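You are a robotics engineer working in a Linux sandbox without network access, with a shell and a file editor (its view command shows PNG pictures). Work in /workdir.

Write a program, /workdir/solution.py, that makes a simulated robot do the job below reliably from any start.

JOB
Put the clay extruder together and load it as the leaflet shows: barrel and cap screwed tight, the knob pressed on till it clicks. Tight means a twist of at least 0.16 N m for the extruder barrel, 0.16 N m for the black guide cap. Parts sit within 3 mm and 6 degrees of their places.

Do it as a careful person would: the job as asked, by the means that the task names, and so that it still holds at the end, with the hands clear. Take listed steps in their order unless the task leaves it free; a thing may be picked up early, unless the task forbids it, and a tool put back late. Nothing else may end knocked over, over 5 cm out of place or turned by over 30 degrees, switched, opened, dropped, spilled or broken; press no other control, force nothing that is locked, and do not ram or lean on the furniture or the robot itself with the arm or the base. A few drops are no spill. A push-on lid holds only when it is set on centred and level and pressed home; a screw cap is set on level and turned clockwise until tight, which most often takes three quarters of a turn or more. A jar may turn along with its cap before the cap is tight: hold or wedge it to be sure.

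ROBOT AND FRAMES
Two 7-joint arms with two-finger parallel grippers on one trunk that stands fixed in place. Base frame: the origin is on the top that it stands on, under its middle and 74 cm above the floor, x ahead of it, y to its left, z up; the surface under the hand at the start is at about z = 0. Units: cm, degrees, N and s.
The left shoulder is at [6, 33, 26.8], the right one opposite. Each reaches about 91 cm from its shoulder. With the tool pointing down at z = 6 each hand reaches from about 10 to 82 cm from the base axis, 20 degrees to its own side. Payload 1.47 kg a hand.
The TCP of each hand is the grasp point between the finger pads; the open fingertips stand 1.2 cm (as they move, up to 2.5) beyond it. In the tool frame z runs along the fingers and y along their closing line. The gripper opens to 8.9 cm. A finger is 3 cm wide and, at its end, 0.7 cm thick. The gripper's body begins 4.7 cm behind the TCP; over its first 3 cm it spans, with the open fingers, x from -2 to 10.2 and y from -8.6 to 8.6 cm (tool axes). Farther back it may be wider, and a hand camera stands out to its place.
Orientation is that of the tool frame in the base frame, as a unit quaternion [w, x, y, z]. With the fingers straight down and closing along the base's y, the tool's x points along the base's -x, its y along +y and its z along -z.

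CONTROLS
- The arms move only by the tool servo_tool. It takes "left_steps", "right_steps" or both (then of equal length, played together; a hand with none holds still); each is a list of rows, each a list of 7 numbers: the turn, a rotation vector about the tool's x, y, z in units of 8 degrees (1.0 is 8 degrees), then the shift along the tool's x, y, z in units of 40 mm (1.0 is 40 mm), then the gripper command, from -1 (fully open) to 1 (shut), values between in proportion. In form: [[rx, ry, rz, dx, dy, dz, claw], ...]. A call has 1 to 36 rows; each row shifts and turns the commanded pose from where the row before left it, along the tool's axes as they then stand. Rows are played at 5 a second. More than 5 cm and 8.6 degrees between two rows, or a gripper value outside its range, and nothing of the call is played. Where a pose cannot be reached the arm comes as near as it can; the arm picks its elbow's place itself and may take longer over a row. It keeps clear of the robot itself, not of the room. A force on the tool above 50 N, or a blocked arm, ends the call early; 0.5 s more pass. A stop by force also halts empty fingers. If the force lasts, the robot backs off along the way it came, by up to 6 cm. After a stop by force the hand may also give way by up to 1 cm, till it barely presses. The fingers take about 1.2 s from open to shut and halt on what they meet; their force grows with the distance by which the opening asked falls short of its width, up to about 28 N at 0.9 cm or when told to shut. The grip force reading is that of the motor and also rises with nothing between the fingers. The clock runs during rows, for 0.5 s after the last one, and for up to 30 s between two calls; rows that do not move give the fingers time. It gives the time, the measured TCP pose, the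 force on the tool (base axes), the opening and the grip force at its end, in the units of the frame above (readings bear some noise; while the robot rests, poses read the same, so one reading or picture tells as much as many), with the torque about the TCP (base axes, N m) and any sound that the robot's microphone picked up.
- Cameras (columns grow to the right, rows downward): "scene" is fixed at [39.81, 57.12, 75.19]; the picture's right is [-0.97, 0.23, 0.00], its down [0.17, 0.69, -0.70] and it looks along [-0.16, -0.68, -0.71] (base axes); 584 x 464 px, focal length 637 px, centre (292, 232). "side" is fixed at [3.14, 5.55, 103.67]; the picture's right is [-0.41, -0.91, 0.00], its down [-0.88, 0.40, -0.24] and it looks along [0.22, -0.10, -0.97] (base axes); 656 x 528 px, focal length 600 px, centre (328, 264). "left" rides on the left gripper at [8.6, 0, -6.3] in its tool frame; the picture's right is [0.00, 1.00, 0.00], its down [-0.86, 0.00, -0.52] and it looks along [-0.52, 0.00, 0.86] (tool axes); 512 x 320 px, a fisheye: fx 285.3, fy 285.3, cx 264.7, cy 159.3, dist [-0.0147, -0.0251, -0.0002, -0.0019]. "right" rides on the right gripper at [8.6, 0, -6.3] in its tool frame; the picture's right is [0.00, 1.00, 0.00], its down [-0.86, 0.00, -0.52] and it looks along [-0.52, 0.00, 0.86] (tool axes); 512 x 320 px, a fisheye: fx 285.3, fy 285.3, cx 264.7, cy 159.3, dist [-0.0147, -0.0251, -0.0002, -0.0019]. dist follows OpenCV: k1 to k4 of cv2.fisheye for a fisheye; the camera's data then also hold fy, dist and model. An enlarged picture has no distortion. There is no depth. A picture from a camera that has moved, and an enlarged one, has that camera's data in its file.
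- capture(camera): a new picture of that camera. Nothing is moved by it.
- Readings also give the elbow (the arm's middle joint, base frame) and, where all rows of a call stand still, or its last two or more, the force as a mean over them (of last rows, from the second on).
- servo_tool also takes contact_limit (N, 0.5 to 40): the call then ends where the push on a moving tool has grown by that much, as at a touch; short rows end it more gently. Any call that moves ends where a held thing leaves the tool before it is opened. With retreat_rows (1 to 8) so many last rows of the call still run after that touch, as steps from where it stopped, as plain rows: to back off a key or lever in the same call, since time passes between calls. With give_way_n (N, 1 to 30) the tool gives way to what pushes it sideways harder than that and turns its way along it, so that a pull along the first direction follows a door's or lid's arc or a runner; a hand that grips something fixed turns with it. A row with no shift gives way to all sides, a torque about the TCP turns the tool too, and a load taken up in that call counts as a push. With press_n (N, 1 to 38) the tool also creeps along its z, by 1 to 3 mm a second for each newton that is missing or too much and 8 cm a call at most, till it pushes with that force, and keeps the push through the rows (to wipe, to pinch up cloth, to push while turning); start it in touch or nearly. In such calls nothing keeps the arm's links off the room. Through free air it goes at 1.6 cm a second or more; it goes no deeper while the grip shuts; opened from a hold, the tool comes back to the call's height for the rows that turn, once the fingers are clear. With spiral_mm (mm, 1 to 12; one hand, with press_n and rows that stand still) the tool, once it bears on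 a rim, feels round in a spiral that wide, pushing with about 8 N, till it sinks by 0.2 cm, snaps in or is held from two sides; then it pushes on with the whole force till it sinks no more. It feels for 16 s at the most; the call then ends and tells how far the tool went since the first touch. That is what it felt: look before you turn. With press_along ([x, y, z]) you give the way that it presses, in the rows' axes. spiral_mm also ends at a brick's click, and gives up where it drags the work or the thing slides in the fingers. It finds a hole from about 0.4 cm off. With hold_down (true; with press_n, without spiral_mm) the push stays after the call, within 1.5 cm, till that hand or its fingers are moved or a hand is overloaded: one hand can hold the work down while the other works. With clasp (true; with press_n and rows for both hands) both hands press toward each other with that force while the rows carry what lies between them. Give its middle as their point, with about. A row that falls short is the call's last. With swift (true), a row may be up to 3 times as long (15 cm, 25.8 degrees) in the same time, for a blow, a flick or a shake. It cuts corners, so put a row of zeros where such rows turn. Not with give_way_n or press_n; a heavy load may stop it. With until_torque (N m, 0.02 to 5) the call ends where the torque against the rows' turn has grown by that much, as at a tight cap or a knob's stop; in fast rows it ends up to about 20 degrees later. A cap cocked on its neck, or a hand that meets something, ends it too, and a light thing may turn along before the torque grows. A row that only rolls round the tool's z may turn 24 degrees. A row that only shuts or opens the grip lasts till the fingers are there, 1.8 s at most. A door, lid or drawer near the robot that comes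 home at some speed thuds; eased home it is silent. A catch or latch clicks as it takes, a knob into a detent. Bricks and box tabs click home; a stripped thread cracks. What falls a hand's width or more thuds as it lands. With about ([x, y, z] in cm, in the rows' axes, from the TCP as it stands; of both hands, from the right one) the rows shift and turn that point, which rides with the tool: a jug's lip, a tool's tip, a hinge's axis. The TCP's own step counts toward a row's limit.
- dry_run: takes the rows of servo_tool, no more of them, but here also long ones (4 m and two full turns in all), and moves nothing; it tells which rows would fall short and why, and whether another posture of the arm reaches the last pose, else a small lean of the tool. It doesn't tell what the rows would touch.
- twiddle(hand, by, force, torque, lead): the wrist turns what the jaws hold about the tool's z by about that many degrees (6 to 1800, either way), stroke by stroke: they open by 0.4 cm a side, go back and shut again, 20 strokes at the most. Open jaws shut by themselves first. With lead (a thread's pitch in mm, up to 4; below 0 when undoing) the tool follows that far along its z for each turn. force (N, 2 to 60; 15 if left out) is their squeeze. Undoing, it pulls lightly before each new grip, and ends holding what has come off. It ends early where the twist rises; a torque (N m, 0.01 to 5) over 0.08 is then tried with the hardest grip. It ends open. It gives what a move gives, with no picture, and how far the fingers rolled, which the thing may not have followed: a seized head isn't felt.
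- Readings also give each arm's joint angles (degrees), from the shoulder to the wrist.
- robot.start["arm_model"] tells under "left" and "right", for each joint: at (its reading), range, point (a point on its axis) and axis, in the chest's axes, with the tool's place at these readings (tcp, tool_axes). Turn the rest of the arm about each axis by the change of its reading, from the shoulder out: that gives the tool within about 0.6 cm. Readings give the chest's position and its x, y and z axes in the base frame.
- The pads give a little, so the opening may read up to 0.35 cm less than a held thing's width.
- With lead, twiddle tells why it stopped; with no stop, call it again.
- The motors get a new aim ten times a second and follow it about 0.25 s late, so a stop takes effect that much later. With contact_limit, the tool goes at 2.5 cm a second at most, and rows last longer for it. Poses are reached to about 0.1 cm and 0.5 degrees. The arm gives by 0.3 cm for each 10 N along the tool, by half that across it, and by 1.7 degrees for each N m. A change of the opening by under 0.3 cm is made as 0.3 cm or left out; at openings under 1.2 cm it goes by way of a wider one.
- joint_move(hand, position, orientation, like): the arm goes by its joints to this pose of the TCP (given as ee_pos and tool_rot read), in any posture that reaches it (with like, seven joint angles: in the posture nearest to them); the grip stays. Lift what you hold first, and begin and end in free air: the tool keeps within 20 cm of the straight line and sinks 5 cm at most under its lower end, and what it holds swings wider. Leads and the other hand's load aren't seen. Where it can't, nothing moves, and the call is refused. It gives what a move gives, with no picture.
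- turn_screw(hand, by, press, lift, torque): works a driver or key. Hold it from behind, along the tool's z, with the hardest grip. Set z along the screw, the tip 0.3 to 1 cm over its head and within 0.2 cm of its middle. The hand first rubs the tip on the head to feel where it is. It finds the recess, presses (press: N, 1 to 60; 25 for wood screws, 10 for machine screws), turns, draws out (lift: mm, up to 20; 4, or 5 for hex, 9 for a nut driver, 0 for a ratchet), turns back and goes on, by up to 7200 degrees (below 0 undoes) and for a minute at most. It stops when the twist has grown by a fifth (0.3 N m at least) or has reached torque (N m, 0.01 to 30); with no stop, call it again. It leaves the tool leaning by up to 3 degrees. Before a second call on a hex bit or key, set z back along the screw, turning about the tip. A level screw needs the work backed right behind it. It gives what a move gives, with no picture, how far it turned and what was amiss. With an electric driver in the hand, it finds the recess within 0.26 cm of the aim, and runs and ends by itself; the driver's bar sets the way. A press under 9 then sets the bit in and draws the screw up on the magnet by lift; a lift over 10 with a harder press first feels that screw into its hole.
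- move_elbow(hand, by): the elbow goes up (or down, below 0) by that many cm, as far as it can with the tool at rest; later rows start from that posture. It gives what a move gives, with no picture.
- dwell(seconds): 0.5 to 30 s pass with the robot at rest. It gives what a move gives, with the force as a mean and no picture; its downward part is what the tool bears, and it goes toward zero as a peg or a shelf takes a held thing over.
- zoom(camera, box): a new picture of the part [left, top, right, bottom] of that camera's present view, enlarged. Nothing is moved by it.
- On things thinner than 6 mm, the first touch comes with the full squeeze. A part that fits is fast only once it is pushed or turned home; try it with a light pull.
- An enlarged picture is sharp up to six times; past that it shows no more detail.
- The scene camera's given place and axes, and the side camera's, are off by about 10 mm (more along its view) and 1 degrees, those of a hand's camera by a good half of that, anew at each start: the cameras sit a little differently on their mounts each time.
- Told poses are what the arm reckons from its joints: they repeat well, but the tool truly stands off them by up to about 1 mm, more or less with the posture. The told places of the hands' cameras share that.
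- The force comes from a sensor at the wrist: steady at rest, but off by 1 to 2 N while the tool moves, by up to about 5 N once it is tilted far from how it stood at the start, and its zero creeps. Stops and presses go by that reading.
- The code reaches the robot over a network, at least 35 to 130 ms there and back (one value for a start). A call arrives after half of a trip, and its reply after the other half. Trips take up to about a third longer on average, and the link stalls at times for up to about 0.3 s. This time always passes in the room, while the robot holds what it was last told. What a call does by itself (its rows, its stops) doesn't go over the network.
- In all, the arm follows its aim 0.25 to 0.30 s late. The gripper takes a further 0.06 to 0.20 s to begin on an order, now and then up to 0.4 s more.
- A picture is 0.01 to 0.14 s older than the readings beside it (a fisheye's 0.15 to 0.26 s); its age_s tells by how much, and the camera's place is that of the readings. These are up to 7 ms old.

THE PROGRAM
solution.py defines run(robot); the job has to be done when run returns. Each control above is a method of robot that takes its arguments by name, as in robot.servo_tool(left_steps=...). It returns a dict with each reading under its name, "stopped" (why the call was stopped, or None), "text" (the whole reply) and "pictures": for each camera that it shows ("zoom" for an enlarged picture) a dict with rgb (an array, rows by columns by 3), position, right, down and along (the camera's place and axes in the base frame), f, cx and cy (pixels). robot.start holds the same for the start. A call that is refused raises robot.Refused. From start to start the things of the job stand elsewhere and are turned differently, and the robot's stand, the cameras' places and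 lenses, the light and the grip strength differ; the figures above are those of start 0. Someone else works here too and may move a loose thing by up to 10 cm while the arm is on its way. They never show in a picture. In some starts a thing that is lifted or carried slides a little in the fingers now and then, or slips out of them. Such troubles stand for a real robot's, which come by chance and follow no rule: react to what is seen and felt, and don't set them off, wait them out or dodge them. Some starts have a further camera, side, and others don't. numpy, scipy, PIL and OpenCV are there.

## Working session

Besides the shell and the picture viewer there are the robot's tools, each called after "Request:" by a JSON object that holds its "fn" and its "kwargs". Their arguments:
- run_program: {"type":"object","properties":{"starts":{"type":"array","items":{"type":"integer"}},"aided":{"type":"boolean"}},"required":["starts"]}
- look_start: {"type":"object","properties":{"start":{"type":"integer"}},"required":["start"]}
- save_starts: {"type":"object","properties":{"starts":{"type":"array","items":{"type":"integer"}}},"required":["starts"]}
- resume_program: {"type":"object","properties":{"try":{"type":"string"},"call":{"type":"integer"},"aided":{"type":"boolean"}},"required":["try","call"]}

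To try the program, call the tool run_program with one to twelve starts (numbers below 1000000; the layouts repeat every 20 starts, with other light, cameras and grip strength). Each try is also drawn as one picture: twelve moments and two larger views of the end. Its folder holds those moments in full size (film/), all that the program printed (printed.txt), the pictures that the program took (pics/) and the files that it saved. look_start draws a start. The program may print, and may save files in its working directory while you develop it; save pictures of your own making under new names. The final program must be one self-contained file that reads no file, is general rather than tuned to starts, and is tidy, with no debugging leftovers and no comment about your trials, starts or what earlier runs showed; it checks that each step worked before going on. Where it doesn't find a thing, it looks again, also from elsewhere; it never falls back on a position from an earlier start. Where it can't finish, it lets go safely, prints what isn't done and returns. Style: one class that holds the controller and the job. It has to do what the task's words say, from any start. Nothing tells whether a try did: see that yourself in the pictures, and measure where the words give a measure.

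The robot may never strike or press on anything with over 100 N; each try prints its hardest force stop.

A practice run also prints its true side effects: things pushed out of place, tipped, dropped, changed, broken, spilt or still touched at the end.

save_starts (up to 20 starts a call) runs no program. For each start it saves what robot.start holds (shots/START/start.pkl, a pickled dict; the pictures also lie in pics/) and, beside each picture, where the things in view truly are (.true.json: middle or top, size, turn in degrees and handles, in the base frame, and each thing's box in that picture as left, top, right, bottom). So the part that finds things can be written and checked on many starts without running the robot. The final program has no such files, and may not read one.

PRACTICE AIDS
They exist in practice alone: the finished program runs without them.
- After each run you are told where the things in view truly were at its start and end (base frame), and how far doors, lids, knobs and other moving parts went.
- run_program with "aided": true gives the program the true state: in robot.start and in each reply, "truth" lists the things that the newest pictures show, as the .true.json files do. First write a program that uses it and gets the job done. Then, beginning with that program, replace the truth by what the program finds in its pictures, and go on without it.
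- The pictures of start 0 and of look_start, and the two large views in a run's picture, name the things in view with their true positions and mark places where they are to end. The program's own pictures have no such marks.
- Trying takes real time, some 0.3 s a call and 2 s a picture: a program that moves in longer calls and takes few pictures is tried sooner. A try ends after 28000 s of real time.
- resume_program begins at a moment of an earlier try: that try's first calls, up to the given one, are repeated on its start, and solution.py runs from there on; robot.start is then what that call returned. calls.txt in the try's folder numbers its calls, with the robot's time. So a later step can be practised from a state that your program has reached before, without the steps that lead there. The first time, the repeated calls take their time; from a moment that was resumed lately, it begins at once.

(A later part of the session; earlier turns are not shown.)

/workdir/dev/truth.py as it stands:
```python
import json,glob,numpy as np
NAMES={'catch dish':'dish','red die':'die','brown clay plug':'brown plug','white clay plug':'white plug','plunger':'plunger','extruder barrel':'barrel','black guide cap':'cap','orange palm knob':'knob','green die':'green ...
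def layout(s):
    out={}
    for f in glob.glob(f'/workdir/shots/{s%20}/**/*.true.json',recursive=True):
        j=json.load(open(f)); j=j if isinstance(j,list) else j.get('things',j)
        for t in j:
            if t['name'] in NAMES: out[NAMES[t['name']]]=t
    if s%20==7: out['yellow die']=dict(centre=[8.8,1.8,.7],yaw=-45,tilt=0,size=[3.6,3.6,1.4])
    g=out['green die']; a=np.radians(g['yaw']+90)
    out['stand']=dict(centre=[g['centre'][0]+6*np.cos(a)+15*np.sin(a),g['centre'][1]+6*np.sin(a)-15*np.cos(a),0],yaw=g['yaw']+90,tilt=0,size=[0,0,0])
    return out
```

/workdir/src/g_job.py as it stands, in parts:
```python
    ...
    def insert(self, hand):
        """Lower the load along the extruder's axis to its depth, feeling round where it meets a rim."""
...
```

```bash
cd /workdir && cat src/f_handle.py
```

```text
    # ---- taking and setting down ----

    @staticmethod
    def closing_lines(name, at):
        """The lines along which the fingers can shut on a thing, each with the thing's pose as it is then reckoned."""
        poses = [at, at @ pose(UP * PARTS[name].height, (0, 180, 0))] if name in REVERSIBLE else [at]
        if name == "dish":  # it reaches away from the camera, which then stays clear of the stand
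            return [(there[:3, 1], there) for there in (at, at @ pose(turn=(0, 0, 180)))]
        if abs(at[2, 2]) > 0.8:
            there = max(poses, key=lambda there: there[2, 2])
            return [(unit(np.cross(there[:3, 2], way)), there) for way in lathe((1, 0), sides=24)]
        return [(unit(np.cross(UP, side * at[:3, 2])), there) for there in poses for side in (1, -1)]

    def grips(self, name, at, leans, hold):
        """Ways to grip a thing by one of its holds.

        Each lean is a tilt about the closing line, a roll about the thing's axis, and how far the fingers keep back.
        """
        part = PARTS[name]
        height, width = part.holds[hold]
        tip = fingertip(width)
        corners = np.array([(x, side * (width + LEEWAY + 1.4) / 2, tip) for x in (-1.55, 1.55) for side in (-1, 1)])
        found = []
        for (closing, there), (tilt, roll, back) in product(self.closing_lines(name, at), leans):
            standing = there[2, 2] > 0.8
            end = -3.6 * (name == "dish")  # the end that stays clear of the stand's ring
            spot = apply(there, np.array([[end, 0, part.pinch + 0.5 if standing and not hold else height]]))[0]
            fingers = unit(closing * closing[2] - UP)
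            tool = np.vstack([np.c_[np.cross(closing, fingers), closing, fingers, spot], (0, 0, 0, 1)])
            aside, depth = (1.2 * np.sin(np.radians(tilt)), 0.5) if abs(there[2, 2]) > 0.8 else (0, 1.2)
            tool = tool @ pose((-back * np.sign(tilt), 0, 0), (0, tilt, 0)) @ pose((aside, 0, depth - tip))
            tool = there @ pose(turn=(0, 0, roll)) @ np.linalg.inv(there) @ tool
            tool = raised(tool, max(0.25 - apply(tool, corners)[:, 2].min(), 0))
            topward = tool[:3, 2] @ there[:3, 2] < -0.45
            if topward:  # the fingertips also have to clear what it is stood on
                lowest = apply(np.linalg.inv(there) @ tool, corners)[:, 2].min()
                tool = moved(tool, there[:3, 2] * max(0.25 - lowest, 0))
            load = SimpleNamespace(name=name, width=width, pose=np.linalg.inv(tool) @ there)
            x, y, z = apply(load.pose, part.corners).T
            if not ((np.abs(x) < 1.6) & (z < tip) & (np.abs(y) > width / 2 + 0.05) | (z < -4.2)).any():
                found.append(SimpleNamespace(
                    tool=tool, at=there, lean=(tilt, roll, back), hold=hold, topward=topward, load=load,
                    lowest=apply(tool, corners)[:, 2].min(),
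                    cost=abs(heading(np.cross(closing, UP))) / 120 + abs(tilt) / 30 + abs(roll) / 10))
        return found

    def plan_grips(self, name, at, leans, hold=0, least=0.2, topward=False):
        """Grips that an arm can make with that much room to spare, best first; topward ones come from its top."""
        grips = [grip for grip in self.grips(name, at, leans, hold) if grip.topward or not topward]
        paths = [[raised(grip.tool, height) for height in DESCENT] for grip in grips]
        width = PARTS[name].holds[hold][1]
        spheres = np.unique(np.vstack([self.hand_spheres(width), self.hand_spheres(width + LEEWAY)]), axis=0)
        plans = []
        for hand in HANDS if grips else ():
            for cost, index, posture in self.rank(hand, paths, [grip.cost for grip in grips], spheres, [name], least):
                plans.append(SimpleNamespace(cost=cost + 1.5 * (hand != self.busy), hand=hand, grip=grips[index],
                                             posture=posture, least=least))
        return sorted(plans, key=lambda plan: plan.cost)

    def plan_rests(self, hand, load, standing, wanted=8):
        """Ways to stand or lay a held thing where the next grip does better, as (plans, the thing's poses)."""
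        name = load.name
        grid = np.array([(x, y, 0.0) for x in range(16, 50, 3) for y in range(-36, 37, 3)])
        free = self.gaps(hand, grid[:, None] + UP, np.zeros(1), [name], floor=-50).min(axis=1)
        here = self.things.get(name, self.tool(hand))[:3, 3]
        spots = []
        for spot in grid[np.argsort(np.maximum(12 - free, 0) + 0.08 * np.linalg.norm(grid - here, axis=1))]:
            if len(spots) < 8 and all(np.linalg.norm(spot - other) > 5 for other in spots):
                spots.append(spot)
        rests = [(index * 0.3, at) for index, spot in enumerate(spots) for at in self.ways_to_rest(load, spot, standing)]
        if not rests:
            return [], []
        costs, rests = zip(*rests)
        spheres, tools = self.hand_spheres(load.width + LEEWAY, load), rests @ np.linalg.inv(load.pose)
        drops = np.clip((spheres[:, 3] - apply(tools, spheres[:, :3])[..., 2]).max(axis=1), 0, 0.5)
        paths = [[moved(tool, UP * (height + drop + 0.1)) for height in DESCENT] for tool, drop in zip(tools, drops)]
        plans = self.rank(hand, paths, costs + 10 * drops, spheres, [name], 0.6, tries=70)
        leans = [(0 if standing else 55 if name == "plunger" else 45, 0, 0)]
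        onward = ((plan, self.plan_grips(name, rests[plan[1]], leans, least=1.5, topward=True)) for plan in plans[:30])
        found = islice(((plan[0] + grips[0].cost, *plan[1:]) for plan, grips in onward if grips), wanted)
        return sorted(found, key=lambda plan: plan[0]), rests

    @staticmethod
    def ways_to_rest(load, spot, standing):
        """A load's poses when it stands at a spot, or lies there with the hand on its upper side."""
        part = PARTS[load.name]
        across = np.cross(load.pose[1, :3], UP)
        spin = heading(across * np.copysign(1, across @ load.pose[2, :3]))
        for tilt, height in [(0, 0)] if standing else [rest for rest in part.rests if rest[0] % 180]:
            for yaw in range(0, 360, 30):
                at = pose(spot + UP * height, (0, 0, yaw)) @ pose(turn=(0, tilt, 0)) @ pose(turn=(0, 0, -spin))
                yield moved(at, -at[:3, 2] * part.height / 2 * [1, 1, 0])

    def choose_grip(self, name):
        """Grips from straight above if the thing stands and there is room; else grips to set it down better."""
        at = self.things[name]
        tilts, rolls = (0, 15, -15, 25, -25, 35, -35, 45, -45, 55), (0,)
        if at[2, 2] < -0.8:  # only a slanting grip can lay down what stands on its head
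            tilts = (45, -45, 55)
        elif at[2, 2] <= 0.8:
            rolls = (0, 12, -12, 24, -24)
        plain, shy = ([(tilt, 0, back) for tilt in tilts] for back in (0, 0.5))
        rolled, either = list(product(tilts, rolls, (0,))), (True, False)
        # Each option: the detour that it means, its leans, its hold, whether the thing is then stood or laid,
        # and the room that it needs, which for the last one eats into the obstacles' margins.
        options = [(0, [(0, 0, 0)], 0, (), 0.2)] if at[2, 2] > 0.99 or self.at_stand(name, at) else []
        options += [(5, plain, 0, (True,), 0.2), (8, shy, 0, (True,), 0.2), (10, plain, 0, (False,), 0.2)]
        options += [(15, rolled, hold, either, 0.2) for hold in range(len(PARTS[name].holds))]
        options += [(25, shy + rolled, 0, either, -0.5)]
        chosen = []
        for detour, leans, hold, ends, least in options:
            if any(cost < detour + 4 for cost, _ in chosen):
                break
            plans = self.plan_grips(name, at, leans, hold, least, topward=ends == (True,))[:12]
            useful = (plan for plan in plans
                      if not ends or any(self.plan_rests(plan.hand, plan.grip.load, end, 1)[0] for end in ends))
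            chosen += [(plan.cost + detour, plan) for plan in islice(useful, 3)]
        if not chosen:
            raise Trouble(f"no grip reaches the {name}")
        return [plan for _, plan in sorted(chosen, key=lambda choice: choice[0])]

    def approach(self, name):
        """Bring a hand over a thing, till the thing is seen to lie as the grip supposes; gives the hand and the grip."""
        for _ in range(5):
            if name not in self.things:
                self.search(name)
            plans = self.choose_grip(name)
            plan = next((plan for plan in plans[:6] if self.travel(plan.hand, plan.posture)), None)
            if plan is None:
                raise Trouble(f"no arm finds a way to the {name}")
            hand = plan.hand
            self.set_opening(hand, plan.grip.load.width + LEEWAY)
            if self.on_table(name, self.things[name]) is None:
                return hand, plan.grip
            before, view = self.things[name], self.capture(hand)
            self.update([view])
            self.label(view)
            match, self.things[name] = self.judge(name, [view], self.things[name], thorough=True)
            self.trace("hover", name, plan, match)
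            if match is not None and match < 0.5:
                del self.things[name]
            elif name in HOLLOWS and name in self.parted and self.turned_over(hand, name, self.things[name]):
                self.things[name] = self.things[name] @ pose(UP * PARTS[name].height, (0, 180, 0))
            elif self.near(name, self.things[name], before):
                grip = self.regrip(plan.grip)
                path = [raised(grip.tool, height) for height in DESCENT]
                if self.rank(hand, [path], [0], self.hand_spheres(self.opening(hand)), [name], plan.least - 0.2):
                    return hand, grip
        raise Trouble(f"the {name} does not stay where it is seen")

    @staticmethod
    def near(name, at, other):
        """Whether two poses of a thing fill nearly the same space."""
        spheres = PARTS[name].spheres[:, :3]
        return np.linalg.norm(apply(at, spheres)[:, None] - apply(other, spheres), axis=2).min(axis=1).max() < 1.5

    def regrip(self, grip):
        """The grip like this one, for the thing's pose as now known."""
        name, (tilt, roll, back) = grip.load.name, grip.lean
        return min(self.grips(name, self.things[name], [(tilt, roll, back), (tilt, -roll, back)], grip.hold),
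                   key=lambda other: np.abs(other.tool - grip.tool).sum() - other.at[:3, 2] @ grip.at[:3, 2])

    def grasp(self, name):
        """Shut the fingers of a hand on a thing; gives that hand."""
        hand, grip = self.approach(name)
        top = apply(grip.at, PARTS[name].corners)[:, 2].max()
        self.move(hand, raised(grip.tool, top + 1 - grip.lowest), contact_limit=10)
        self.things[name], quality = self.inspect(hand, name, self.things[name])
        if quality < (0.2 if name in SHINY else 0.35) or not self.near(name, self.things[name], grip.at):
            if self.on_table(name, grip.at) is None:
                del self.things[name]
            raise Trouble(f"the {name} is not under the hand")
        grip = self.regrip(grip)
        self.move(hand, raised(grip.tool, top + 0.5 - grip.lowest))
        self.move(hand, grip.tool, stride=0.4, contact_limit=5)
        self.set_opening(hand, 0)
        miss = (np.linalg.inv(grip.tool) @ self.tool(hand))[:3, 3] * [1, 0, 1]  # the fingers centre what they grip
        self.loads[hand] = SimpleNamespace(name=name, width=grip.load.width, pose=moved(grip.load.pose, -miss))
        del self.things[name]
        self.confirm_hold(hand)
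        return hand

    def take(self, name):
        """Pick a thing up; gives the hand that holds it."""
        hand = self.grasp(name)
        start = self.aims[hand]
        self.move(hand, raised(start, HOVER), stride=1.5)
        if not self.feel(hand):
            self.sink(hand, start, 0.5, 4)
            self.let_go(hand, HOVER)
            raise Trouble(f"what the fingers took does not look like the {name}")
        return hand

    def carried(self, hand):
        """The pose of a hand's load."""
        return self.tool(hand) @ self.loads[hand].pose

    def holds(self, hand):
        """Whether the fingers stand as far apart as their load is wide."""
        return abs(self.opening(hand) + 0.1 - self.loads[hand].width) < 0.4

    def confirm_hold(self, hand):
        if not self.holds(hand):
            raise Trouble(f"the {self.loads[hand].name} has slipped out")

    def in_fingers(self, name, view, held):
        """A held thing's pose in the tool frame as a picture shows it, though it may have slid; and how well it fits."""
        def refined(start, slack, reach):
            spreads = (slack, 0.05, slack, 0.3, 15 * slack, 3 if name == "die" else 0.3)
            at, quality = self.refine(name, view, start, spreads, reach, [("stand", self.stand)], view.tool)
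            at = np.linalg.inv(view.tool) @ at
            return quality - slack / 3 - 0.05 * self.distance(at, held) ** 2, at

        starts = [moved(view.tool @ pose(turn=(0, tilt, 0)) @ held, UP * -slide)
                  for slide, tilt in product((0, 0.35, 0.7, 1.05), (0, -5, 5))]
        fits = sorted((refined(start, 0.3, 0.3) for start in starts), key=lambda fit: -fit[0])
        fits = [refined(view.tool @ at, 0.3, 0.15) for _, at in fits[:3]] + [refined(view.tool @ held, 0.05, 0.1)]
        return max(fits, key=lambda fit: fit[0])

    def feel(self, hand):
        """Measure how the hand now holds its load; tells whether the load is seen."""
        load = self.loads[hand]
        self.confirm_hold(hand)
        view = self.zoom(hand, apply(self.carried(hand), PARTS[load.name].corners))
        quality, held = self.in_fingers(load.name, view, load.pose)
        self.trace("feel", hand, view, load.pose, [(quality, held)] * 2)
        if quality > 0.2:
            load.pose = held
        return quality > 0.2

    def sink(self, hand, goal, stride, limit):
        """Take the tool slowly toward a pose till a touch stops it twice; gives how far it is left above it."""
        for _ in range(4):
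            before = self.tool(hand)
            stopped = self.head_for(hand, goal, stride, contact_limit=limit)
            if "force" not in (stopped or "") or self.distance(before, self.tool(hand)) < 0.15:
                break
        self.trace("sink", hand, goal, stopped)
        return self.tool(hand)[2, 3] - goal[2, 3]

    def let_go(self, hand, rise):
        """Open the fingers and lift the hand off its load."""
        load = self.loads[hand]
        self.parted[load.name], self.loads[hand] = self.carried(hand), None
        self.set_opening(hand, max(load.width, self.opening(hand)) + LEEWAY)
        self.move(hand, moved(self.aims[hand], UP * rise), stride=1.5)

    def set_down(self, hand):
        """Stand the held thing on a free spot of the table, or else lay it there."""
        load = self.loads[hand]
        plans, rests = self.plan_rests(hand, load, standing=True)
        if not plans:
            plans, rests = self.plan_rests(hand, load, standing=False)
        rest = rests[self.reach(hand, plans)]
        self.rest()
        self.feel(hand)
        goal = rest @ np.linalg.inv(load.pose)
        self.head_for(hand, moved(goal, UP * 0.6), 1.5, contact_limit=10)
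        self.confirm_hold(hand)
        if self.sink(hand, moved(goal, UP * -0.3), 0.06, 3) < 0.7:
            self.things[load.name] = rest
        self.let_go(hand, HOVER)

    def fetch(self, name):
        """Get a thing into a hand that holds it from above; gives the hand."""
        for _ in range(6):
            hand = self.busy if self.loads[self.busy] else self.take(name)
            if self.loads[hand].pose[2, 2] < -np.cos(np.radians(8)):
                return hand
            self.set_down(hand)
        raise Trouble(f"the {name} cannot be taken from above")
```

```bash
cd /workdir && cat src/g_job.py; cat dev/hook.py dev/drop.py dev/res2.sh; cat tmp/tr.sh; cat dev/ed.py
```

```text
    # ---- fitting the parts ----

    def present(self, hand, seats, ways):
        """Carry the load over its place and measure it there; gives the tool's poses along the way in.

        seats are the load's possible poses in the stand's frame, ways the offsets by which it may get there.
        """
        load, stand = self.loads[hand], self.stands[hand]
        choices = [[moved(seat, offset) for offset in way] for seat, way in product(seats, ways)]
        paths = stand @ np.array(choices) @ np.linalg.inv(load.pose)
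        costs = [abs(heading(-path[0, :, 0])) / 60 + index % len(ways) * 0.5 for index, path in enumerate(paths)]
        plans = self.rank(hand, paths, costs, self.hand_spheres(self.opening(hand), load), ["stand"])
        way = np.array(choices[self.reach(hand, plans)])
        self.rest()
        if not self.feel(hand):
            raise Trouble(f"the {load.name} is not seen in the fingers")
        return stand @ way @ np.linalg.inv(load.pose)

    def foot(self, hand):
        """Where the load's foot is, in the stand's frame."""
        return (np.linalg.inv(self.stands[hand]) @ self.carried(hand))[:3, 3]

    def press(self, hand, force, **options):
        """Push along the fingers for two seconds; gives what was heard."""
        reply = self.call("servo_tool", **{hand + "_steps": self.still(hand, 10)}, press_n=force, **options)
        self.aims[hand] = self.tool(hand)
        return reply.get("heard")

    def insert(self, hand):
        """Lower the load along the extruder's axis to its depth, feeling round where it meets a rim."""
        name = self.loads[hand].name
        mouth, depth = ENTRIES[name]
        seats = [pose(UP * mouth, (0, 0, yaw)) for yaw in range(0, 360, 90 if name == "die" else 15)]
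        tool = self.present(hand, seats, [[UP * 5, UP * 2.5, UP * 0]])[-1]
        self.move(hand, moved(tool, UP * 0.4), stride=1.0, contact_limit=10)
        for rims in range(3):
            if rims:
                self.press(hand, 8, spiral_mm=4)
                self.confirm_hold(hand)
            self.sink(hand, moved(self.aims[hand], UP * (depth - 0.4 - self.foot(hand)[2])), 0.08, 3)
            self.confirm_hold(hand)
            if self.foot(hand)[2] < depth + 0.25:
                return
        raise Trouble(f"the {name} stops {self.foot(hand)[2] - depth:.1f} cm too high")

    def bring_dish(self, hand):
        """Lower the dish behind or beside the stand's ring."""
        ways = [[(x, y, 8.5), (x, y, 4), (x, y, 1.0), (x, 0, 1.0), (-0.8, 0, 0.7), (0, 0, 0.1)]
                for x, y in ((-7.4, 0), (-1.2, 6.6), (-1.2, -6.6))]
        way = self.present(hand, [SEATS["dish"]], ways)
        self.move(hand, way[2], stride=0.5, contact_limit=6)

    def slide_dish(self, hand):
        """Carry the dish under the ring, set it between the rails and slide it up to the post."""
        stand, load = self.stands[hand], self.loads[hand]
        x, y, _ = self.foot(hand) - SEATS["dish"][:3, 3]
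        for offset in ((x, y, 1.0), (min(x, -0.8), 0, 1.0), (-0.8, 0, 0.7)):
            goal = stand @ moved(SEATS["dish"], offset)
            self.move(hand, goal @ np.linalg.inv(load.pose), stride=0.5, contact_limit=6)
            self.feel(hand)
        self.sink(hand, moved(goal @ np.linalg.inv(load.pose), UP * -1.3), 0.08, 2.5)
        self.move(hand, moved(self.aims[hand], UP * 0.1))
        self.sink(hand, moved(self.aims[hand], stand[:3, 0] * 1.4), 0.08, 3)
        self.confirm_hold(hand)
        self.let_go(hand, 10)

    def screw(self, hand):
        """Turn what the hand holds clockwise till it is tight."""
        name = self.loads[hand].name
        for _ in range(3):
            stopped = self.call("twiddle", hand=hand, by=720, force=20, torque=TIGHT, lead=2.0)["stopped"]
            self.aims[hand] = self.tool(hand)
            if stopped:
                break
        self.let_go(hand, 7)
        if "torque" not in (stopped or ""):
            raise Trouble(f"the {name} does not come tight")

    def click_knob(self, hand):
        """Let go of the knob, and press on its dome with the shut fingers till it clicks."""
        dome = apply(self.stands[hand], UP[None] * (self.foot(hand)[2] + PARTS["knob"].height))[0]
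        self.let_go(hand, 3)
        self.set_opening(hand, 0)
        over = downward(dome + UP * (fingertip(0) + 0.4), heading(self.tool(hand)[:, 1]) - 90)
        self.move(hand, over, contact_limit=6)
        self.sink(hand, moved(over, UP * -1.0), 0.06, 3)
        clicked = any(self.press(hand, force) for force in (21, 28))
        self.move(hand, moved(over, UP * 4))
        self.set_opening(hand, WIDE_OPEN)
        if not clicked:
            raise Trouble("the knob does not click")

    def seated(self, name):
        """Whether a part is seen to sit at its place."""
        stand = self.stands[self.busy]
        for seen in self.sightings(name, stand @ SEATS[name], 0.2):
            at = np.linalg.inv(stand) @ seen
            self.trace("check", name, at)
            level = at[2, 2] > np.cos(np.radians(5))
            if level and np.linalg.norm((at - SEATS[name])[:3, 3]) < 0.3 and self.askew(name, at) < 4.5:
                return True
        return False

    # ---- the job ----

    def attempt(self, name, bring, fasten):
        """Take a part from wherever it is to its place, make it fast there and see that it sits."""
        if self.loads[self.busy] or not self.at_stand(name, self.things[name]):
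            bring(self.fetch(name))
        elif fasten:
            self.grasp(name)
        if fasten:
            fasten(self.busy)
        elif self.loads[self.busy]:
            self.let_go(self.busy, 5)
        self.things[name] = self.stand @ SEATS[name]
        if not self.seated(name):
            del self.things[name]
            raise Trouble(f"the {name} is not seen at its place")
        self.fitted[name] = self.things.pop(name)

    def recover(self):
        """After a mishap, get the working hand back into free air, with its load if it still has it."""
        hand = self.busy
        self.rest(2.0)
        self.aims[hand] = self.tool(hand)
        load = self.loads[hand]
        if load and self.holds(hand) and load.name == "dish" and self.at_stand("dish", self.carried(hand)):
            self.sink(hand, moved(self.aims[hand], UP * -2), 0.08, 2.5)  # the ring is in the way of lifting it
            self.let_go(hand, 0)
        elif load and not self.holds(hand):
            self.let_go(hand, 0)
        for _ in range(6):
            if self.travel_gaps(hand, self.joints(hand)).min() > 1.5:
                break
            self.head_for(hand, raised(self.aims[hand], 3), 1.0, contact_limit=10)

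    def install(self, name, bring, fasten=None):
        """Fit a part; after a mishap, begin again from where it then is."""
        for failures in range(ATTEMPTS):
            load = self.loads[self.busy]
            if not load and name not in self.things:
                self.search(name)
            try:
                return self.attempt(name, bring, fasten)
            except Trouble as trouble:
                print(f"Once more: {trouble}.")
                self.trace("TROUBLE", trouble)
            if failures % 2:  # it may not be where it is thought to be
                self.things.pop(name, None)
            with suppress(Trouble):
                self.recover()
                if load and self.loads[self.busy] is load:  # this hold has failed twice
                    self.set_down(self.busy)
        raise Trouble(f"the {name} could not be fitted")

    def stand_back(self):
        """Put down whatever is still held, and fold the arm away."""
        hand = self.busy
        with suppress(Trouble):
            if hand and self.loads[hand]:
                self.set_down(hand)
        with suppress(Trouble):
            if hand and self.loads[hand]:
                self.sink(hand, moved(self.aims[hand], UP * -self.foot(hand)[2]), 0.5, 4)
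                self.let_go(hand, HOVER)
        with suppress(Trouble):
            if hand:
                self.park(hand)

    def assemble(self):
        """Do the leaflet's steps in their order, and tell how far they got."""
        try:
            self.survey()
            self.trace("surveyed")
            self.install("dish", self.bring_dish, self.slide_dish)
            self.install("die", self.insert)
            self.install("barrel", self.insert, self.screw)
            self.install("brown plug", self.insert)
            self.install("white plug", self.insert)
            self.install("plunger", self.insert)
            self.install("cap", self.insert, self.screw)
            self.install("knob", self.insert, self.click_knob)
            print("The extruder is put together and loaded.")
        except Trouble as trouble:
            print(f"Giving up: {trouble}. Not fitted: {', '.join(name for name in SEATS if name not in self.fitted)}.")
        self.stand_back()


def run(robot):
    Extruder(robot).assemble()


# ---------------- practice hook ----------------
import pickle, time, traceback, sys
np.set_printoptions(precision=2, suppress=True, linewidth=200)
NAMES={'catch dish':'dish','red die':'die','brown clay plug':'brown plug','white clay plug':'white plug','plunger':'plunger','extruder barrel':'barrel','black guide cap':'cap','orange palm knob':'knob','green die':'green die','yellow die':'yellow die','clay extruder leaflet':'leaflet'}
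def _v(T): return f"{T[:3,3]} {turn_of(T).round(1)}"
def _mid(n,T): return apply(T,UP[None]*PARTS[n].height/2)[0]
class Dev(Extruder):
    LOUD=False
    def __init__(self,robot):
        self.lines=[]; self.tries={}; self.truth={}; self.scores={}; self.n=0; self.log=[]; self.t0=time.time()
        super().__init__(robot)
    def say(self,*a):
        line=f"[{self.n} {self.state['time']:.0f}s] "+' '.join(str(x) for x in a); self.lines.append(line)
        if self.LOUD: print(line)
    def call(self,control,**a):
        self.n+=1
        if time.time()-self.t0>1900: raise RuntimeError('practice time cap')
        try: r=super().call(control,**a)
        except Trouble as t: self.say('REFUSED',t,{k:np.round(v,1) for k,v in a.items() if k in('position','like')},'from',self.joints(a['hand']) if 'hand' in a else ''); raise
        for t in r.get('truth') or []:
            if t['name'] in NAMES: self.truth[NAMES[t['name']]]=t
        extra={k:v for k,v in r.items() if not k.startswith(('left_','right_','chest')) and k not in('text','time','pictures','truth') and v is not None and not any(w in k for w in('taken','joints allow','times; it','head pan'))}
        h=a.get('hand') or ('left' if 'left_steps' in a else 'right' if 'right_steps' in a else None)
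        if h and control!='joint_move':
            T=np.linalg.inv(self.stands[h])@self.tool(h) if h in self.stands else self.tool(h)
            self.say('  ~',control[:5],h[0],len(a.get(h+'_steps',[])),T[:3,3],f'yaw {heading(T[:,1])-90:.1f}',T[:2,2]*57.3,'F',r[h+'_ft_force'],r[h+'_wrist_torque'],'o',r[h+'_opening'],r[h+'_grasp_force'],{k:str(v)[:200] for k,v in extra.items() if not k.startswith('stopped in')} or '')
        elif extra: self.say('   ',control,extra)
        return r
    def view(self,hand,picture):
        v=super().view(hand,picture); v.n=self.n; v.rgb=picture['rgb']; return v
    def tr(self,n,at):
        t=self.truth.get(n)
        return '' if t is None else f"err {_mid(n,at)-t['centre']} true z {t['centre'][2]} tilt {t['tilt']} yaw {t['yaw']} vs {heading(at[:,0]):.0f}"
    def keep(self,tag,view,**k):
        self.log.append(dict(tag=tag,view={a:b for a,b in vars(view).items() if a not in('image','lines','colours')},mounts=dict(self.mounts),truth=dict(self.truth),things=dict(self.things),fitted=dict(self.fitted),stand=self.stand,leaflet=self.leaflet,**k))
    def update(self,views,anyhow=True):
        for v in views: self.keep('update',v,many=len(views))
        self.scores={}; super().update(views,anyhow)
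    def trace(self,tag,*w):
        if tag=='calibrated': self.say(tag,w[0],f'q {w[1]:.2f} mount',w[2][:6],'stand',_v(self.stand),'lean',w[2][15:17])
        elif tag=='surveyed':
            self.say(tag,'leaflet',_v(self.leaflet),' '.join(f"{n[:3]} {self.scores.get(n,0):.2f}"+('/MISS' if n not in self.things else f"/{np.linalg.norm(_mid(n,self.things[n])-self.truth[n]['centre']):.1f}" if n in self.truth else '') for n in LOOSE))
        elif tag=='hover':
            n,p,m=w; self.say(tag,n,p.hand,f'cost {p.cost:.1f} yaw {heading(p.grip.tool[:,1])-90:.0f} lean {p.grip.lean} hold {p.grip.hold} score {m or 0:.2f}',self.tr(n,self.things[n]) if n in self.things else 'MISS')
        elif tag=='inspect': n,v,at,q=w; self.keep(tag,v,name=n,at=at); self.say(tag,n,f'q {q:.2f}',self.tr(n,at))
        elif tag=='spotted':
            n,sc,at=w; self.scores[n]=sc
            if sc>0.55 and n in self.things: self.say('MOVED',n,f'{sc:.2f}',self.things[n][:3,3],'->',at[:3,3],self.tr(n,at))
        elif tag=='feel':
            h,v,a,fits=w; n=self.loads[h].name; q,b=max(fits,key=lambda f:f[0]); self.keep(tag,v,name=n,at=v.tool@b,prior=a)
            self.say(tag,n,f'q {fits[0][0]:.2f} {fits[1][0]:.2f} open {self.opening(h)} d',_mid(n,b)-_mid(n,a),turn_of(b@np.linalg.inv(a)).round(1),'mid',_mid(n,b),self.tr(n,self.tool(h)@b))
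        elif tag=='pinned':
            n,vs,pt,q,at=w
            for v in vs: self.keep(tag,v,name=n,at=at,point=pt,call=self.n)
            self.say(tag,n,pt,f'views {len(vs)} q {q:.2f}',*(() if at is None else (f'tilt {np.degrees(np.arccos(min(at[2,2],1))):.0f}',self.tr(n,at))))
        elif tag=='base': n,v,a,b,q=w; self.keep(tag,v,name=n,at=b,prior=a); self.say(tag,n,f'q {q:.2f} d',(b-a)[:3,3])
        elif tag=='sink':
            h,g,s=w; L=self.loads[h]
            self.say(tag,'left',(self.tool(h)-g)[:3,3],'foot',(np.linalg.inv(self.stands[h])@self.tool(h)@L.pose)[:3,3] if L else '','F',self.state[h+'_ft_force'],self.state[h+'_wrist_torque'])
        elif tag=="check": self.say(tag,w[0],_v(w[1]))
        else: self.say(tag,*w)
    def fetch(self,name):
        k=self.tries[name]=self.tries.get(name,0)+1; tag=name.replace(' ','_')+(str(k) if k>1 else '')
        self.snapshot(tag); h=super().fetch(name); self.snapshot(tag+'_held'); return h
    def restore(self,path):
        vars(self).update(pickle.load(open(path,'rb')))
    def head_for(self,hand,goal,stride,**o):
        r=super().head_for(hand,goal,stride,**o)
        if not r: self.lines[-1]+=f" miss {(self.tool(hand)-goal)[:3,3]}"
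        return r
    def snapshot(self,name):
        self.say('SNAPSHOT',name)
        self.state_={k:v for k,v in self.state.items() if k!='pictures'}
        pickle.dump({k:v for k,v in vars(self).items() if k not in('robot','log','lines','rays','state','t0')},open(f'snap_{name}.pkl','wb'))
    def finish(self):
        self.say(f'real {time.time()-self.t0:.0f}s')
        pickle.dump(self.log,open('log.pkl','wb')); open('trace.txt','w').write('\n'.join(self.lines)+'\n')
def run(robot):
    e=Dev(robot)
    try: e.assemble(); e.snapshot('end')
    except Exception: e.say(traceback.format_exc()[-1500:]); print(e.lines[-1][-200:])
    finally: e.finish()
# ---------------- practice only: let go at random moments, to exercise the recovery ----------------
class Drop(Dev):
    RATE=1/16
    def due(self,hand,seconds):
        if not hasattr(self,'drops'):
            self.drops={}; self.dice=np.random.default_rng(int(abs(self.robot.start['pictures']['scene']['position'][0])*1e4))
        L=self.loads[hand]
        if L is None or self.claws[hand]<0.9 or getattr(self,'dropping',0) or self.drops.get(L.name,0)>=1+(L.name=='barrel'): return False
        return self.dice.random()<1-np.exp(-self.RATE*seconds)
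    def drop(self,hand):
        n=self.loads[hand].name; self.drops[n]=self.drops.get(n,0)+1
        at=np.linalg.inv(self.stand)@self.carried(hand)
        self.set_opening(hand,self.opening(hand)+1.4); self.set_opening(hand,0)
        self.say('DROP',n,'from',at[:3,3],'up',round(at[2,2],2)); self.fell=n
        return 'stopped: test drop'
    def head_for(self,hand,goal,stride,**o):
        a=self.aims[hand]; d=np.linalg.norm((goal-a)[:3,3])
        if d>0.2 and self.due(hand,min(0.2*d/stride+0.4,3)):
            f=self.dice.uniform(0.15,1); g=a@pose(turn=turn_of(np.linalg.inv(a)@goal)*f); g[:3,3]=(a+(goal-a)*f)[:3,3]
            return super().head_for(hand,g,stride,**o) or self.drop(hand)
        return super().head_for(hand,goal,stride,**o)
    def call(self,control,**a):
        if control=='joint_move' and self.due(a['hand'],3):
            h=a['hand']; j=self.joints(h); j=j+self.dice.uniform(0.1,1)*(np.array(a['like'])-j); T=self.tools(h,j)[0]
            x,y,z,w=Rotation.from_matrix(T[:3,:3]).as_quat().tolist()
            r=super().call(control,hand=h,position=T[:3,3].tolist(),orientation=[w,x,y,z],like=j.tolist()); self.aims[h]=self.tool(h)
            return dict(r,stopped=r['stopped'] or self.drop(h))
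        r=super().call(control,**a)
        n=getattr(self,'fell',None)
        for t in (r.get('truth') or []) if n and control in('capture','zoom') else []:
            if NAMES.get(t['name'])==n:
                self.say('LANDED',n,apply(np.linalg.inv(self.stand),np.array([t['centre']]))[0],'base',t['centre'],'tilt',t['tilt']); self.fell=None
        return r
Dev=Drop
#!/bin/bash
# res2.sh body.py RUN:SNAP ... : build a solution that restores whichever snapshot matches the resumed moment
cd /workdir; body=$1; shift; list=""
for a in "$@"; do d=$(ls -d runs/${a%%:*}* | head -1); list="$list'/workdir/$d/snap_${a##*:}.pkl',"; echo $d $(grep "SNAPSHOT ${a##*:}\$" $d/trace.txt); done
cat dev/hook.py $body > dev/probe.py
cat >> dev/probe.py <<EOF2
def run(robot):
    e=Dev.__new__(Dev); e.robot=robot; e.state=robot.start; e.lines=[]; e.log=[]; e.rays={}; e.t0=time.time()
    def off(p):
        s=pickle.load(open(p,'rb'))['state_']
        return sum(np.abs(np.subtract(s[h+'_joint angles'],robot.start[h+'_joint angles'])).sum() for h in HANDS)
    p=min([$list],key=off); e.restore(p); e.snap=p.split('snap_')[1][:-4]; e.say('restored',p,off(p))
    if isinstance(e.open_floor,set): e.own_floor=list(e.open_floor); e.open_floor={}; e.widen_room(16)
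    try: body(e); e.snapshot('end')
    except Exception: e.say(traceback.format_exc()[-1200:]); print(e.lines[-1][-300:])
    finally: e.finish()
EOF2
./build.sh dev/probe.py
#!/bin/sh
# tr.sh RUN [from-pattern] : trace without per-call lines
grep -v '  ~ ' /workdir/runs/$1*/trace.txt | cut -c1-${2:-200}
def sub(p,*pairs):
    p='/workdir/'+p; s=open(p).read()
    for a,b in pairs:
        assert s.count(a)==1,(p,s.count(a),a)
        s=s.replace(a,b)
    open(p,'w').write(s)
def cut(p,a,b,new):
    p='/workdir/'+p; s=open(p).read()
    i=s.index(a); j=s.index(b,i) if b else len(s)
    open(p,'w').write(s[:i]+new+s[j:])
import glob
def _file(a):
    f=[p for p in glob.glob('/workdir/src/*.py') if a in open(p).read()]
    assert len(f)==1,(f,a)
    return f[0][9:]
def S(a,b): sub(_file(a),(a,b))
def C(a,b,new): cut(_file(a),a,b,new)
```

```bash
cd /workdir && cat tmp/t10.py; cat dev/off.py; ls runs | tail -30; cat tmp/b.py
```

```text
import os; os.environ['OMP_NUM_THREADS']=os.environ['OPENBLAS_NUM_THREADS']='1'
import sys; sys.path.insert(0,'dev'); sys.path.insert(0,'tmp')
from off import *
from t2 import parked, chain
from multiprocessing import Pool
order=list(SEATS)
cases=[(n,i) for n in order for i in range(len(PARTS[n].rests))]
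def setup(k):
    rng=np.random.default_rng(k); n,ri=cases[k%len(cases)]
    s=int(rng.integers(20))
    e=fresh(s); parked(e); T=true_poses(s); e.leaflet=T.pop('leaflet',None); e.stand=pose((32.5,T['green die'][1,3]-15,0)); T.pop('stand',None)
    done=order[:order.index(n)]
    e.things={m:T[m] for m in LOOSE if m in T and m not in done and m!=n}; e.fitted={m:e.stand@SEATS[m] for m in done}
    tilt,h=PARTS[n].rests[ri]; e.open_floor={(m,16):(*T[m][:2,3],16) for m in T}
    for _ in range(200):
        at=pose((rng.uniform(8,50),rng.uniform(-35,35),h),(0,0,rng.uniform(0,360)))@pose(turn=(0,tilt,0))
        sp=PARTS[n].spheres
        g=e.gaps('left',apply(at,sp[:,:3])[None],sp[:,3],['feet'],floor=-50)[0]
        if g[:-3].min()>0.1 and g[-2]>-0.6 and min(np.linalg.norm(at[:2,3]-a.foot[:2]) for a in e.arms.values())>9: break
    e.widen_room(16); e.things[n]=at; e.widen_room(4)
    return e,n,s,tilt,at,g
def one(k):
    cv2.setNumThreads(1)
    e,n,s,tilt,at,g=setup(k); t=time.time()
    try: r=chain(e,n); ok=r[-1]!='FAIL'
    except Trouble as x: r=str(x); ok=False
    foot=min(np.linalg.norm(at[:2,3]-a.foot[:2]) for a in e.arms.values())
    return ok,f"{k} s{s} {n} {tilt} {at[:2,3]} gap {g[1:-3].min():.1f}({g[1:-3].argmin()}) leaf {g[-2]+.7:.1f} foot {foot:.0f} {r if ok or not isinstance(r,str) else ''} {time.time()-t:.0f}s",time.time()-t
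if __name__=='__main__':
    ks=range(int(sys.argv[1]),int(sys.argv[2])) if sys.argv[1]!='k' else [int(a) for a in sys.argv[2:]]
    with Pool(os.cpu_count()) as p: R=p.map(one,ks,1)
    for ok,l,t in R:
        if not ok or sys.argv[1]=='k': print(l)
    print(sum(r[0] for r in R),len(R),'time',np.percentile([r[2] for r in R],[50,90,100]))
import sys,pickle,glob,time,numpy as np,cv2
sys.path.insert(0,'/workdir'); sys.path.insert(0,'/workdir/dev')
from types import SimpleNamespace
import truth
np.set_printoptions(precision=2,suppress=True,linewidth=200)
S={}
exec(compile(''.join(open(f).read() for f in sorted(glob.glob('/workdir/src/*.py'))),'joined','exec'),S)
globals().update({k:v for k,v in S.items() if not k.startswith('__')})
def fresh(s):
    st=pickle.load(open(f'/workdir/shots/{s%20}/start.pkl','rb'))
    return Extruder(SimpleNamespace(start=st))
def true_pose(n,t):
    if n=='leaflet': return pose((*t['centre'][:2],0),(0,0,t['yaw']+90))@pose((-9.65,0,0))
    if n=='stand': return pose(t['centre'],(0,0,t['yaw']))
    return pose(t['centre'],(0,0,t['yaw']+(90 if n=='dish' else 0)))@pose(turn=(0,t['tilt'],0))@pose((0,0,-PARTS[n].height/2))
def true_poses(s): return {n:true_pose(n,t) for n,t in truth.layout(s).items()}
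PAL=dict(wood=(60,110,160),pale=(230,230,230),black=(40,40,40),brown=(20,50,110),red=(0,0,255),orange=(0,140,255),green=(0,200,0),yellow=(0,255,255),blue=(255,80,0))
def paint(c):
    im=np.zeros(c.shape+(3,),np.uint8)+np.uint8([120,0,120])
    for k,v in PAL.items(): im[c==S[k.upper()]]=v
    return im
import json
from PIL import Image
def load_view(e,png,hand,opening=8.88):
    j=json.load(open(png[:-4]+'.json')); j['rgb']=np.array(Image.open(png).convert('RGB'))
    v=e.view(hand,j); v.opening=opening; v.rgb=j['rgb']; return v
def log_view(l):
    v=SimpleNamespace(**l['view']); v.image=cv2.GaussianBlur(v.rgb.astype(np.float32),(0,0),0.8); return v
def draw(e,v,items,k=1,screens=True):
    im=cv2.resize(v.rgb[...,::-1].copy(),None,fx=k,fy=k,interpolation=cv2.INTER_CUBIC)
    for n,at,col in items:
        _,px,_=e.outline(v,PARTS[n],np.linalg.inv(e.eye(v))@at,e.screens(v) if screens else [])
        for p in px: cv2.circle(im,tuple(np.round(((p+.5)*k-.5)*16).astype(int)),12,col,-1,cv2.LINE_AA,4)
    return im
def tile(ims,cols,out):
    h=max(i.shape[0] for i in ims); w=max(i.shape[1] for i in ims); rows=-(-len(ims)//cols)
    g=np.zeros((h*rows,w*cols,3),np.uint8)
    for k,i in enumerate(ims): g[k//cols*h:k//cols*h+i.shape[0],k%cols*w:k%cols*w+i.shape[1]]=i
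    cv2.imwrite(out,g)
def from_snap(run,snap):
    d=glob.glob(f'/workdir/runs/{run}*')[0]; s=int(d.split('start')[1].split('_')[0]); e=fresh(s)
    z=pickle.load(open(f'{d}/snap_{snap}.pkl','rb')); st=z.pop('state_',None); vars(e).update(z)
    if st: e.state=st
    if isinstance(e.open_floor,set): e.own_floor=list(e.open_floor); e.open_floor={}; e.widen_room(16)
    return e
045_start78
045_start79
046_start71
047_start71
048_start76
049_start71
050_start74
051_start78
052_start76
053_start76
054_start80
054_start81
054_start82
054_start83
054_start84
054_start85
054_start86
054_start87
054_start88
054_start89
055_start90
055_start91
055_start92
055_start93
055_start94
055_start95
055_start96
055_start97
055_start98
055_start99
def body(e):
    if e.snap.startswith('dish'): e.install('dish',e.bring_dish,e.slide_dish)
    elif e.snap.startswith('die'): e.install('die',e.insert)
    elif e.snap.startswith('white'): e.install('white plug',e.insert)
    elif e.snap.startswith('knob'): e.install('knob',e.insert,e.click_knob)
```

```bash
cd /workdir && python3 - <<'E'
import sys; sys.path.insert(0,'tmp'); sys.path.insert(0,'dev')
import t10
print(len(t10.cases), t10.cases)
E
time python3 tmp/t10.py k $(python3 -c "print(*[19*i for i in range(40)])") | cut -c1-170 | tail -45
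```

```text
18 [('dish', 0), ('die', 0), ('die', 1), ('barrel', 0), ('barrel', 1), ('barrel', 2), ('brown plug', 0), ('brown plug', 1), ('white plug', 0), ('white plug', 1), ('plunger', 0), ('plunger', 1), ('cap', 0), ('cap', 1), ('cap', 2), ('knob', 0), ('knob', 1), ('knob', 2)]
0 s17 dish 0 [42.16 28.89] gap 5.8(6) leaf 22.7 foot 36 ['l y38 t(0, 0, 0) c2.6'] 0s
19 s11 die 0 [ 46.89 -15.83] gap 2.7(10) leaf 4.7 foot 44 ['l y0 t(0, 0, 0) c2.0'] 0s
38 s4 die 90 [18.49 15.43] gap 5.4(16) leaf 26.1 foot 22 ['r y48 t(45, 0, 0) c5.3', 'r y0 t(0, 0, 0) c2.4'] 5s
57 s1 barrel 95 [27.67 23.89] gap 1.5(16) leaf 24.5 foot 24 ['r y-57 t(0, 0, 0) c2.9', 'r y-60 t(35, 0, 0) c4.6', 'l y30 t(0, 0, 0) c2.1'] 10s
76 s11 barrel 0 [49.39 12.77] gap 6.8(8) leaf 1.8 foot 48 ['r y0 t(0, 0, 0) c2.1'] 0s
95 s8 barrel 180 [ 46.36 -19.17] gap 10.3(9) leaf 3.3 foot 43 ['l y0 t(-45, 0, 0) c4.7', 'r y-90 t(35, 0, 0) c4.6', 'l y30 t(0, 0, 0) c2.2'] 10s
114 s3 brown plug 0 [13.97 -4.66] gap 3.8(11) leaf 34.5 foot 29 ['l y-255 t(0, 0, 0) c3.7'] 1s
133 s10 brown plug 90 [ 33.12 -18.34] gap 2.7(11) leaf 16.7 foot 31 ['l y-244 t(0, 0, 0) c6.3', 'r y-60 t(-35, 0, 0) c4.8', 'l y0 t(0, 0, 0) c2.1'] 10s
152 s13 white plug 0 [30.77 20.23] gap 5.5(3) leaf 8.5 foot 28 ['r y0 t(0, 0, 0) c2.2'] 0s
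171 s15 white plug 90 [39.88  2.97] gap 0.8(2) leaf 10.7 foot 45 ['l y-82 t(0, 0, 0) c7.1', 'l y60 t(-35, 0, 0) c5.0', 'l y-105 t(0, 0, 0) c3.0'] 9s
190 s6 plunger 0 [32.73 27.26] gap 2.5(15) leaf 18.4 foot 27 ['r y0 t(0, 0, 0) c2.2'] 0s
209 s14 plunger 102 [32.52 13.06] gap 5.6(15) leaf 8.6 foot 33 ['l y4 t(0, 0, 0) c2.1', 'r y-60 t(55, 0, 0) c5.6', 'l y30 t(0, 0, 0) c2.5'] 9s
228 s13 cap 0 [ 48.43 -27.45] gap 25.4(15) leaf 6.3 foot 43 ['r y-45 t(-15, 0, 0) c9.9', 'l y-105 t(0, 0, 0) c3.1'] 7s
247 s6 cap 90 [ 25.97 -11.94] gap 5.4(2) leaf 23.3 foot 29 ['l y5 t(-35, 0, 0) c4.9', 'l y0 t(0, 0, 0) c2.2'] 6s
266 s7 cap 180 [27.35 28.89] gap 28.2(17) leaf 15.2 foot 22 ['r y-105 t(45, 0, 0) c5.6', 'r y-30 t(-35, 0, 0) c4.9', 'l y0 t(0, 0, 0) c2.2'] 10s
285 s14 knob 0 [18.13 32.31] gap 11.8(17) leaf 28.7 foot 12 ['r y-15 t(45, 0, 0) c4.6', 'r y0 t(0, 0, 0) c2.3'] 10s
304 s15 knob 90 [45.75 -8.18] gap 14.6(2) leaf 5.2 foot 47 ['l y46 t(-35, 0, 0) c5.0', 'r y0 t(0, 0, 0) c2.1'] 5s
323 s16 knob 180 [43.08 33.17] gap 12.2(17) leaf 6.6 foot 37 ['r y15 t(-45, 0, 0) c4.8', 'l y-60 t(-35, 0, 0) c5.6', 'l y0 t(0, 0, 0) c2.3'] 9s
342 s15 dish 0 [ 27.83 -25.37] gap 12.7(9) leaf 15.9 foot 23 ['l y42 t(0, 0, 0) c3.3'] 0s
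361 s14 die 0 [ 28.37 -21.34] gap 2.5(8) leaf 10.0 foot 25 ['l y0 t(0, 0, 0) c2.2'] 0s
380 s11 die 90 [ 9.09 11.44] gap 7.9(0) leaf 38.3 foot 22 ['r y-25 t(45, 0, 0) c4.7', 'l y45 t(0, 0, 0) c2.3'] 5s
399 s19 barrel 95 [37.86  4.59] gap 0.1(3) leaf 12.4 foot 43 ['r y-6 t(0, 24, 0) c4.8', 'r y-60 t(35, 0, 0) c4.6', 'l y15 t(0, 0, 0) c2.1'] 15s
418 s10 barrel 0 [ 49.57 -19.31] gap 6.1(10) leaf 1.7 foot 46 ['r y-45 t(0, 0, 0) c2.6'] 0s
437 s11 barrel 180 [41.11 -6.45] gap 4.3(9) leaf 9.9 foot 44 ['l y15 t(45, 0, 0) c4.3', 'r y-120 t(35, 0, 0) c5.2', 'l y30 t(0, 0, 0) c2.3'] 9s
456 s7 brown plug 0 [ 48.87 -29.19] gap 0.5(11) leaf 8.5 foot 43 ['r y75 t(0, 0, 0) c4.3'] 0s
475 s8 brown plug 90 [ 19.73 -14.43] gap 6.7(15) leaf 27.2 foot 23 ['l y-45 t(45, 0, 0) c5.0', 'r y0 t(0, 0, 0) c2.2'] 6s
494 s11 white plug 0 [41.79 19.17] gap 7.1(2) leaf 9.5 foot 38 ['r y0 t(0, 0, 0) c2.1'] 0s
513 s19 white plug 90 [19.15  2.16] gap 4.9(2) leaf 28.6 foot 34 ['r y-34 t(-35, 0, 0) c7.0', 'r y0 t(0, 0, 0) c2.1'] 5s
532 s15 plunger 0 [40.1 -5.7] gap 9.8(3) leaf 9.3 foot 44 ['r y0 t(0, 0, 0) c2.0'] 0s
551 s3 plunger 102 [17.19 19.67] gap 4.9(14) leaf 29.1 foot 17 ['r y59 t(0, 0, 0) c4.5', 'r y-60 t(55, 0, 0) c5.4', 'r y0 t(0, 0, 0) c2.3'] 10s
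570 s4 cap 0 [ 8.7 -8.3] gap 4.2(0) leaf 32.9 foot 25 ['l y-195 t(0, 0, 0) c7.7'] 0s
589 s9 cap 90 [17.7   1.63] gap 1.4(16) leaf 23.6 foot 33 ['l y-258 t(-25, 0, 0) c7.6', 'r y-60 t(-35, 0, 0) c4.6', 'r y0 t(0, 0, 0) c2.4'] 9s
608 s7 cap 180 [ 41.56 -18.39] gap 0.1(2) leaf 7.9 foot 38 ['r y75 t(45, 0, 0) c10.7', 'r y90 t(45, 0, 0) c5.0', 'r y30 t(0, 0, 0) c2.2'] 12s
627 s17 knob 0 [8.27 0.18] gap 1.3(0) leaf 36.3 foot 33 ['l y0 t(55, 0, 0.5) c11.2', 'l y0 t(0, 0, 0) c2.3'] 7s
646 s11 knob 90 [ 22.76 -31.61] gap 29.5(3) leaf 25.8 foot 17 ['r y-173 t(-35, 0, 0) c5.3', 'l y-15 t(0, 0, 0) c2.3'] 5s
665 s17 knob 180 [18.88  0.73] gap 5.2(2) leaf 26.9 foot 35 ['l y0 t(45, 0, 0) c4.5', 'l y90 t(45, 0, 0) c5.3', 'r y0 t(0, 0, 0) c2.1'] 10s
684 s3 dish 0 [ 14.5  -15.59] gap 1.1(11) leaf 30.9 foot 19 ['l y-227 t(0, 0, 0) c4.8'] 0s
703 s19 die 0 [30.19 27.94] gap 0.4(17) leaf 19.0 foot 25 ['r y45 t(0, 0, 0) c4.4'] 0s
722 s7 die 90 [45.65 -5.49] gap 13.0(2) leaf 1.1 foot 48 ['r y-176 t(45, 0, 0) c10.2', 'l y0 t(0, 0, 0) c2.1'] 8s
741 s10 barrel 95 [ 17.88 -14.18] gap 2.0(13) leaf 29.5 foot 22 ['r y-83 t(-35, 0, 0) c5.8', 'r y0 t(0, 0, 0) c2.3'] 4s
40 40 time [ 4.92  9.86 14.63]
real	1m46.954s
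user	3m20.700s
sys	0m5.227s
```

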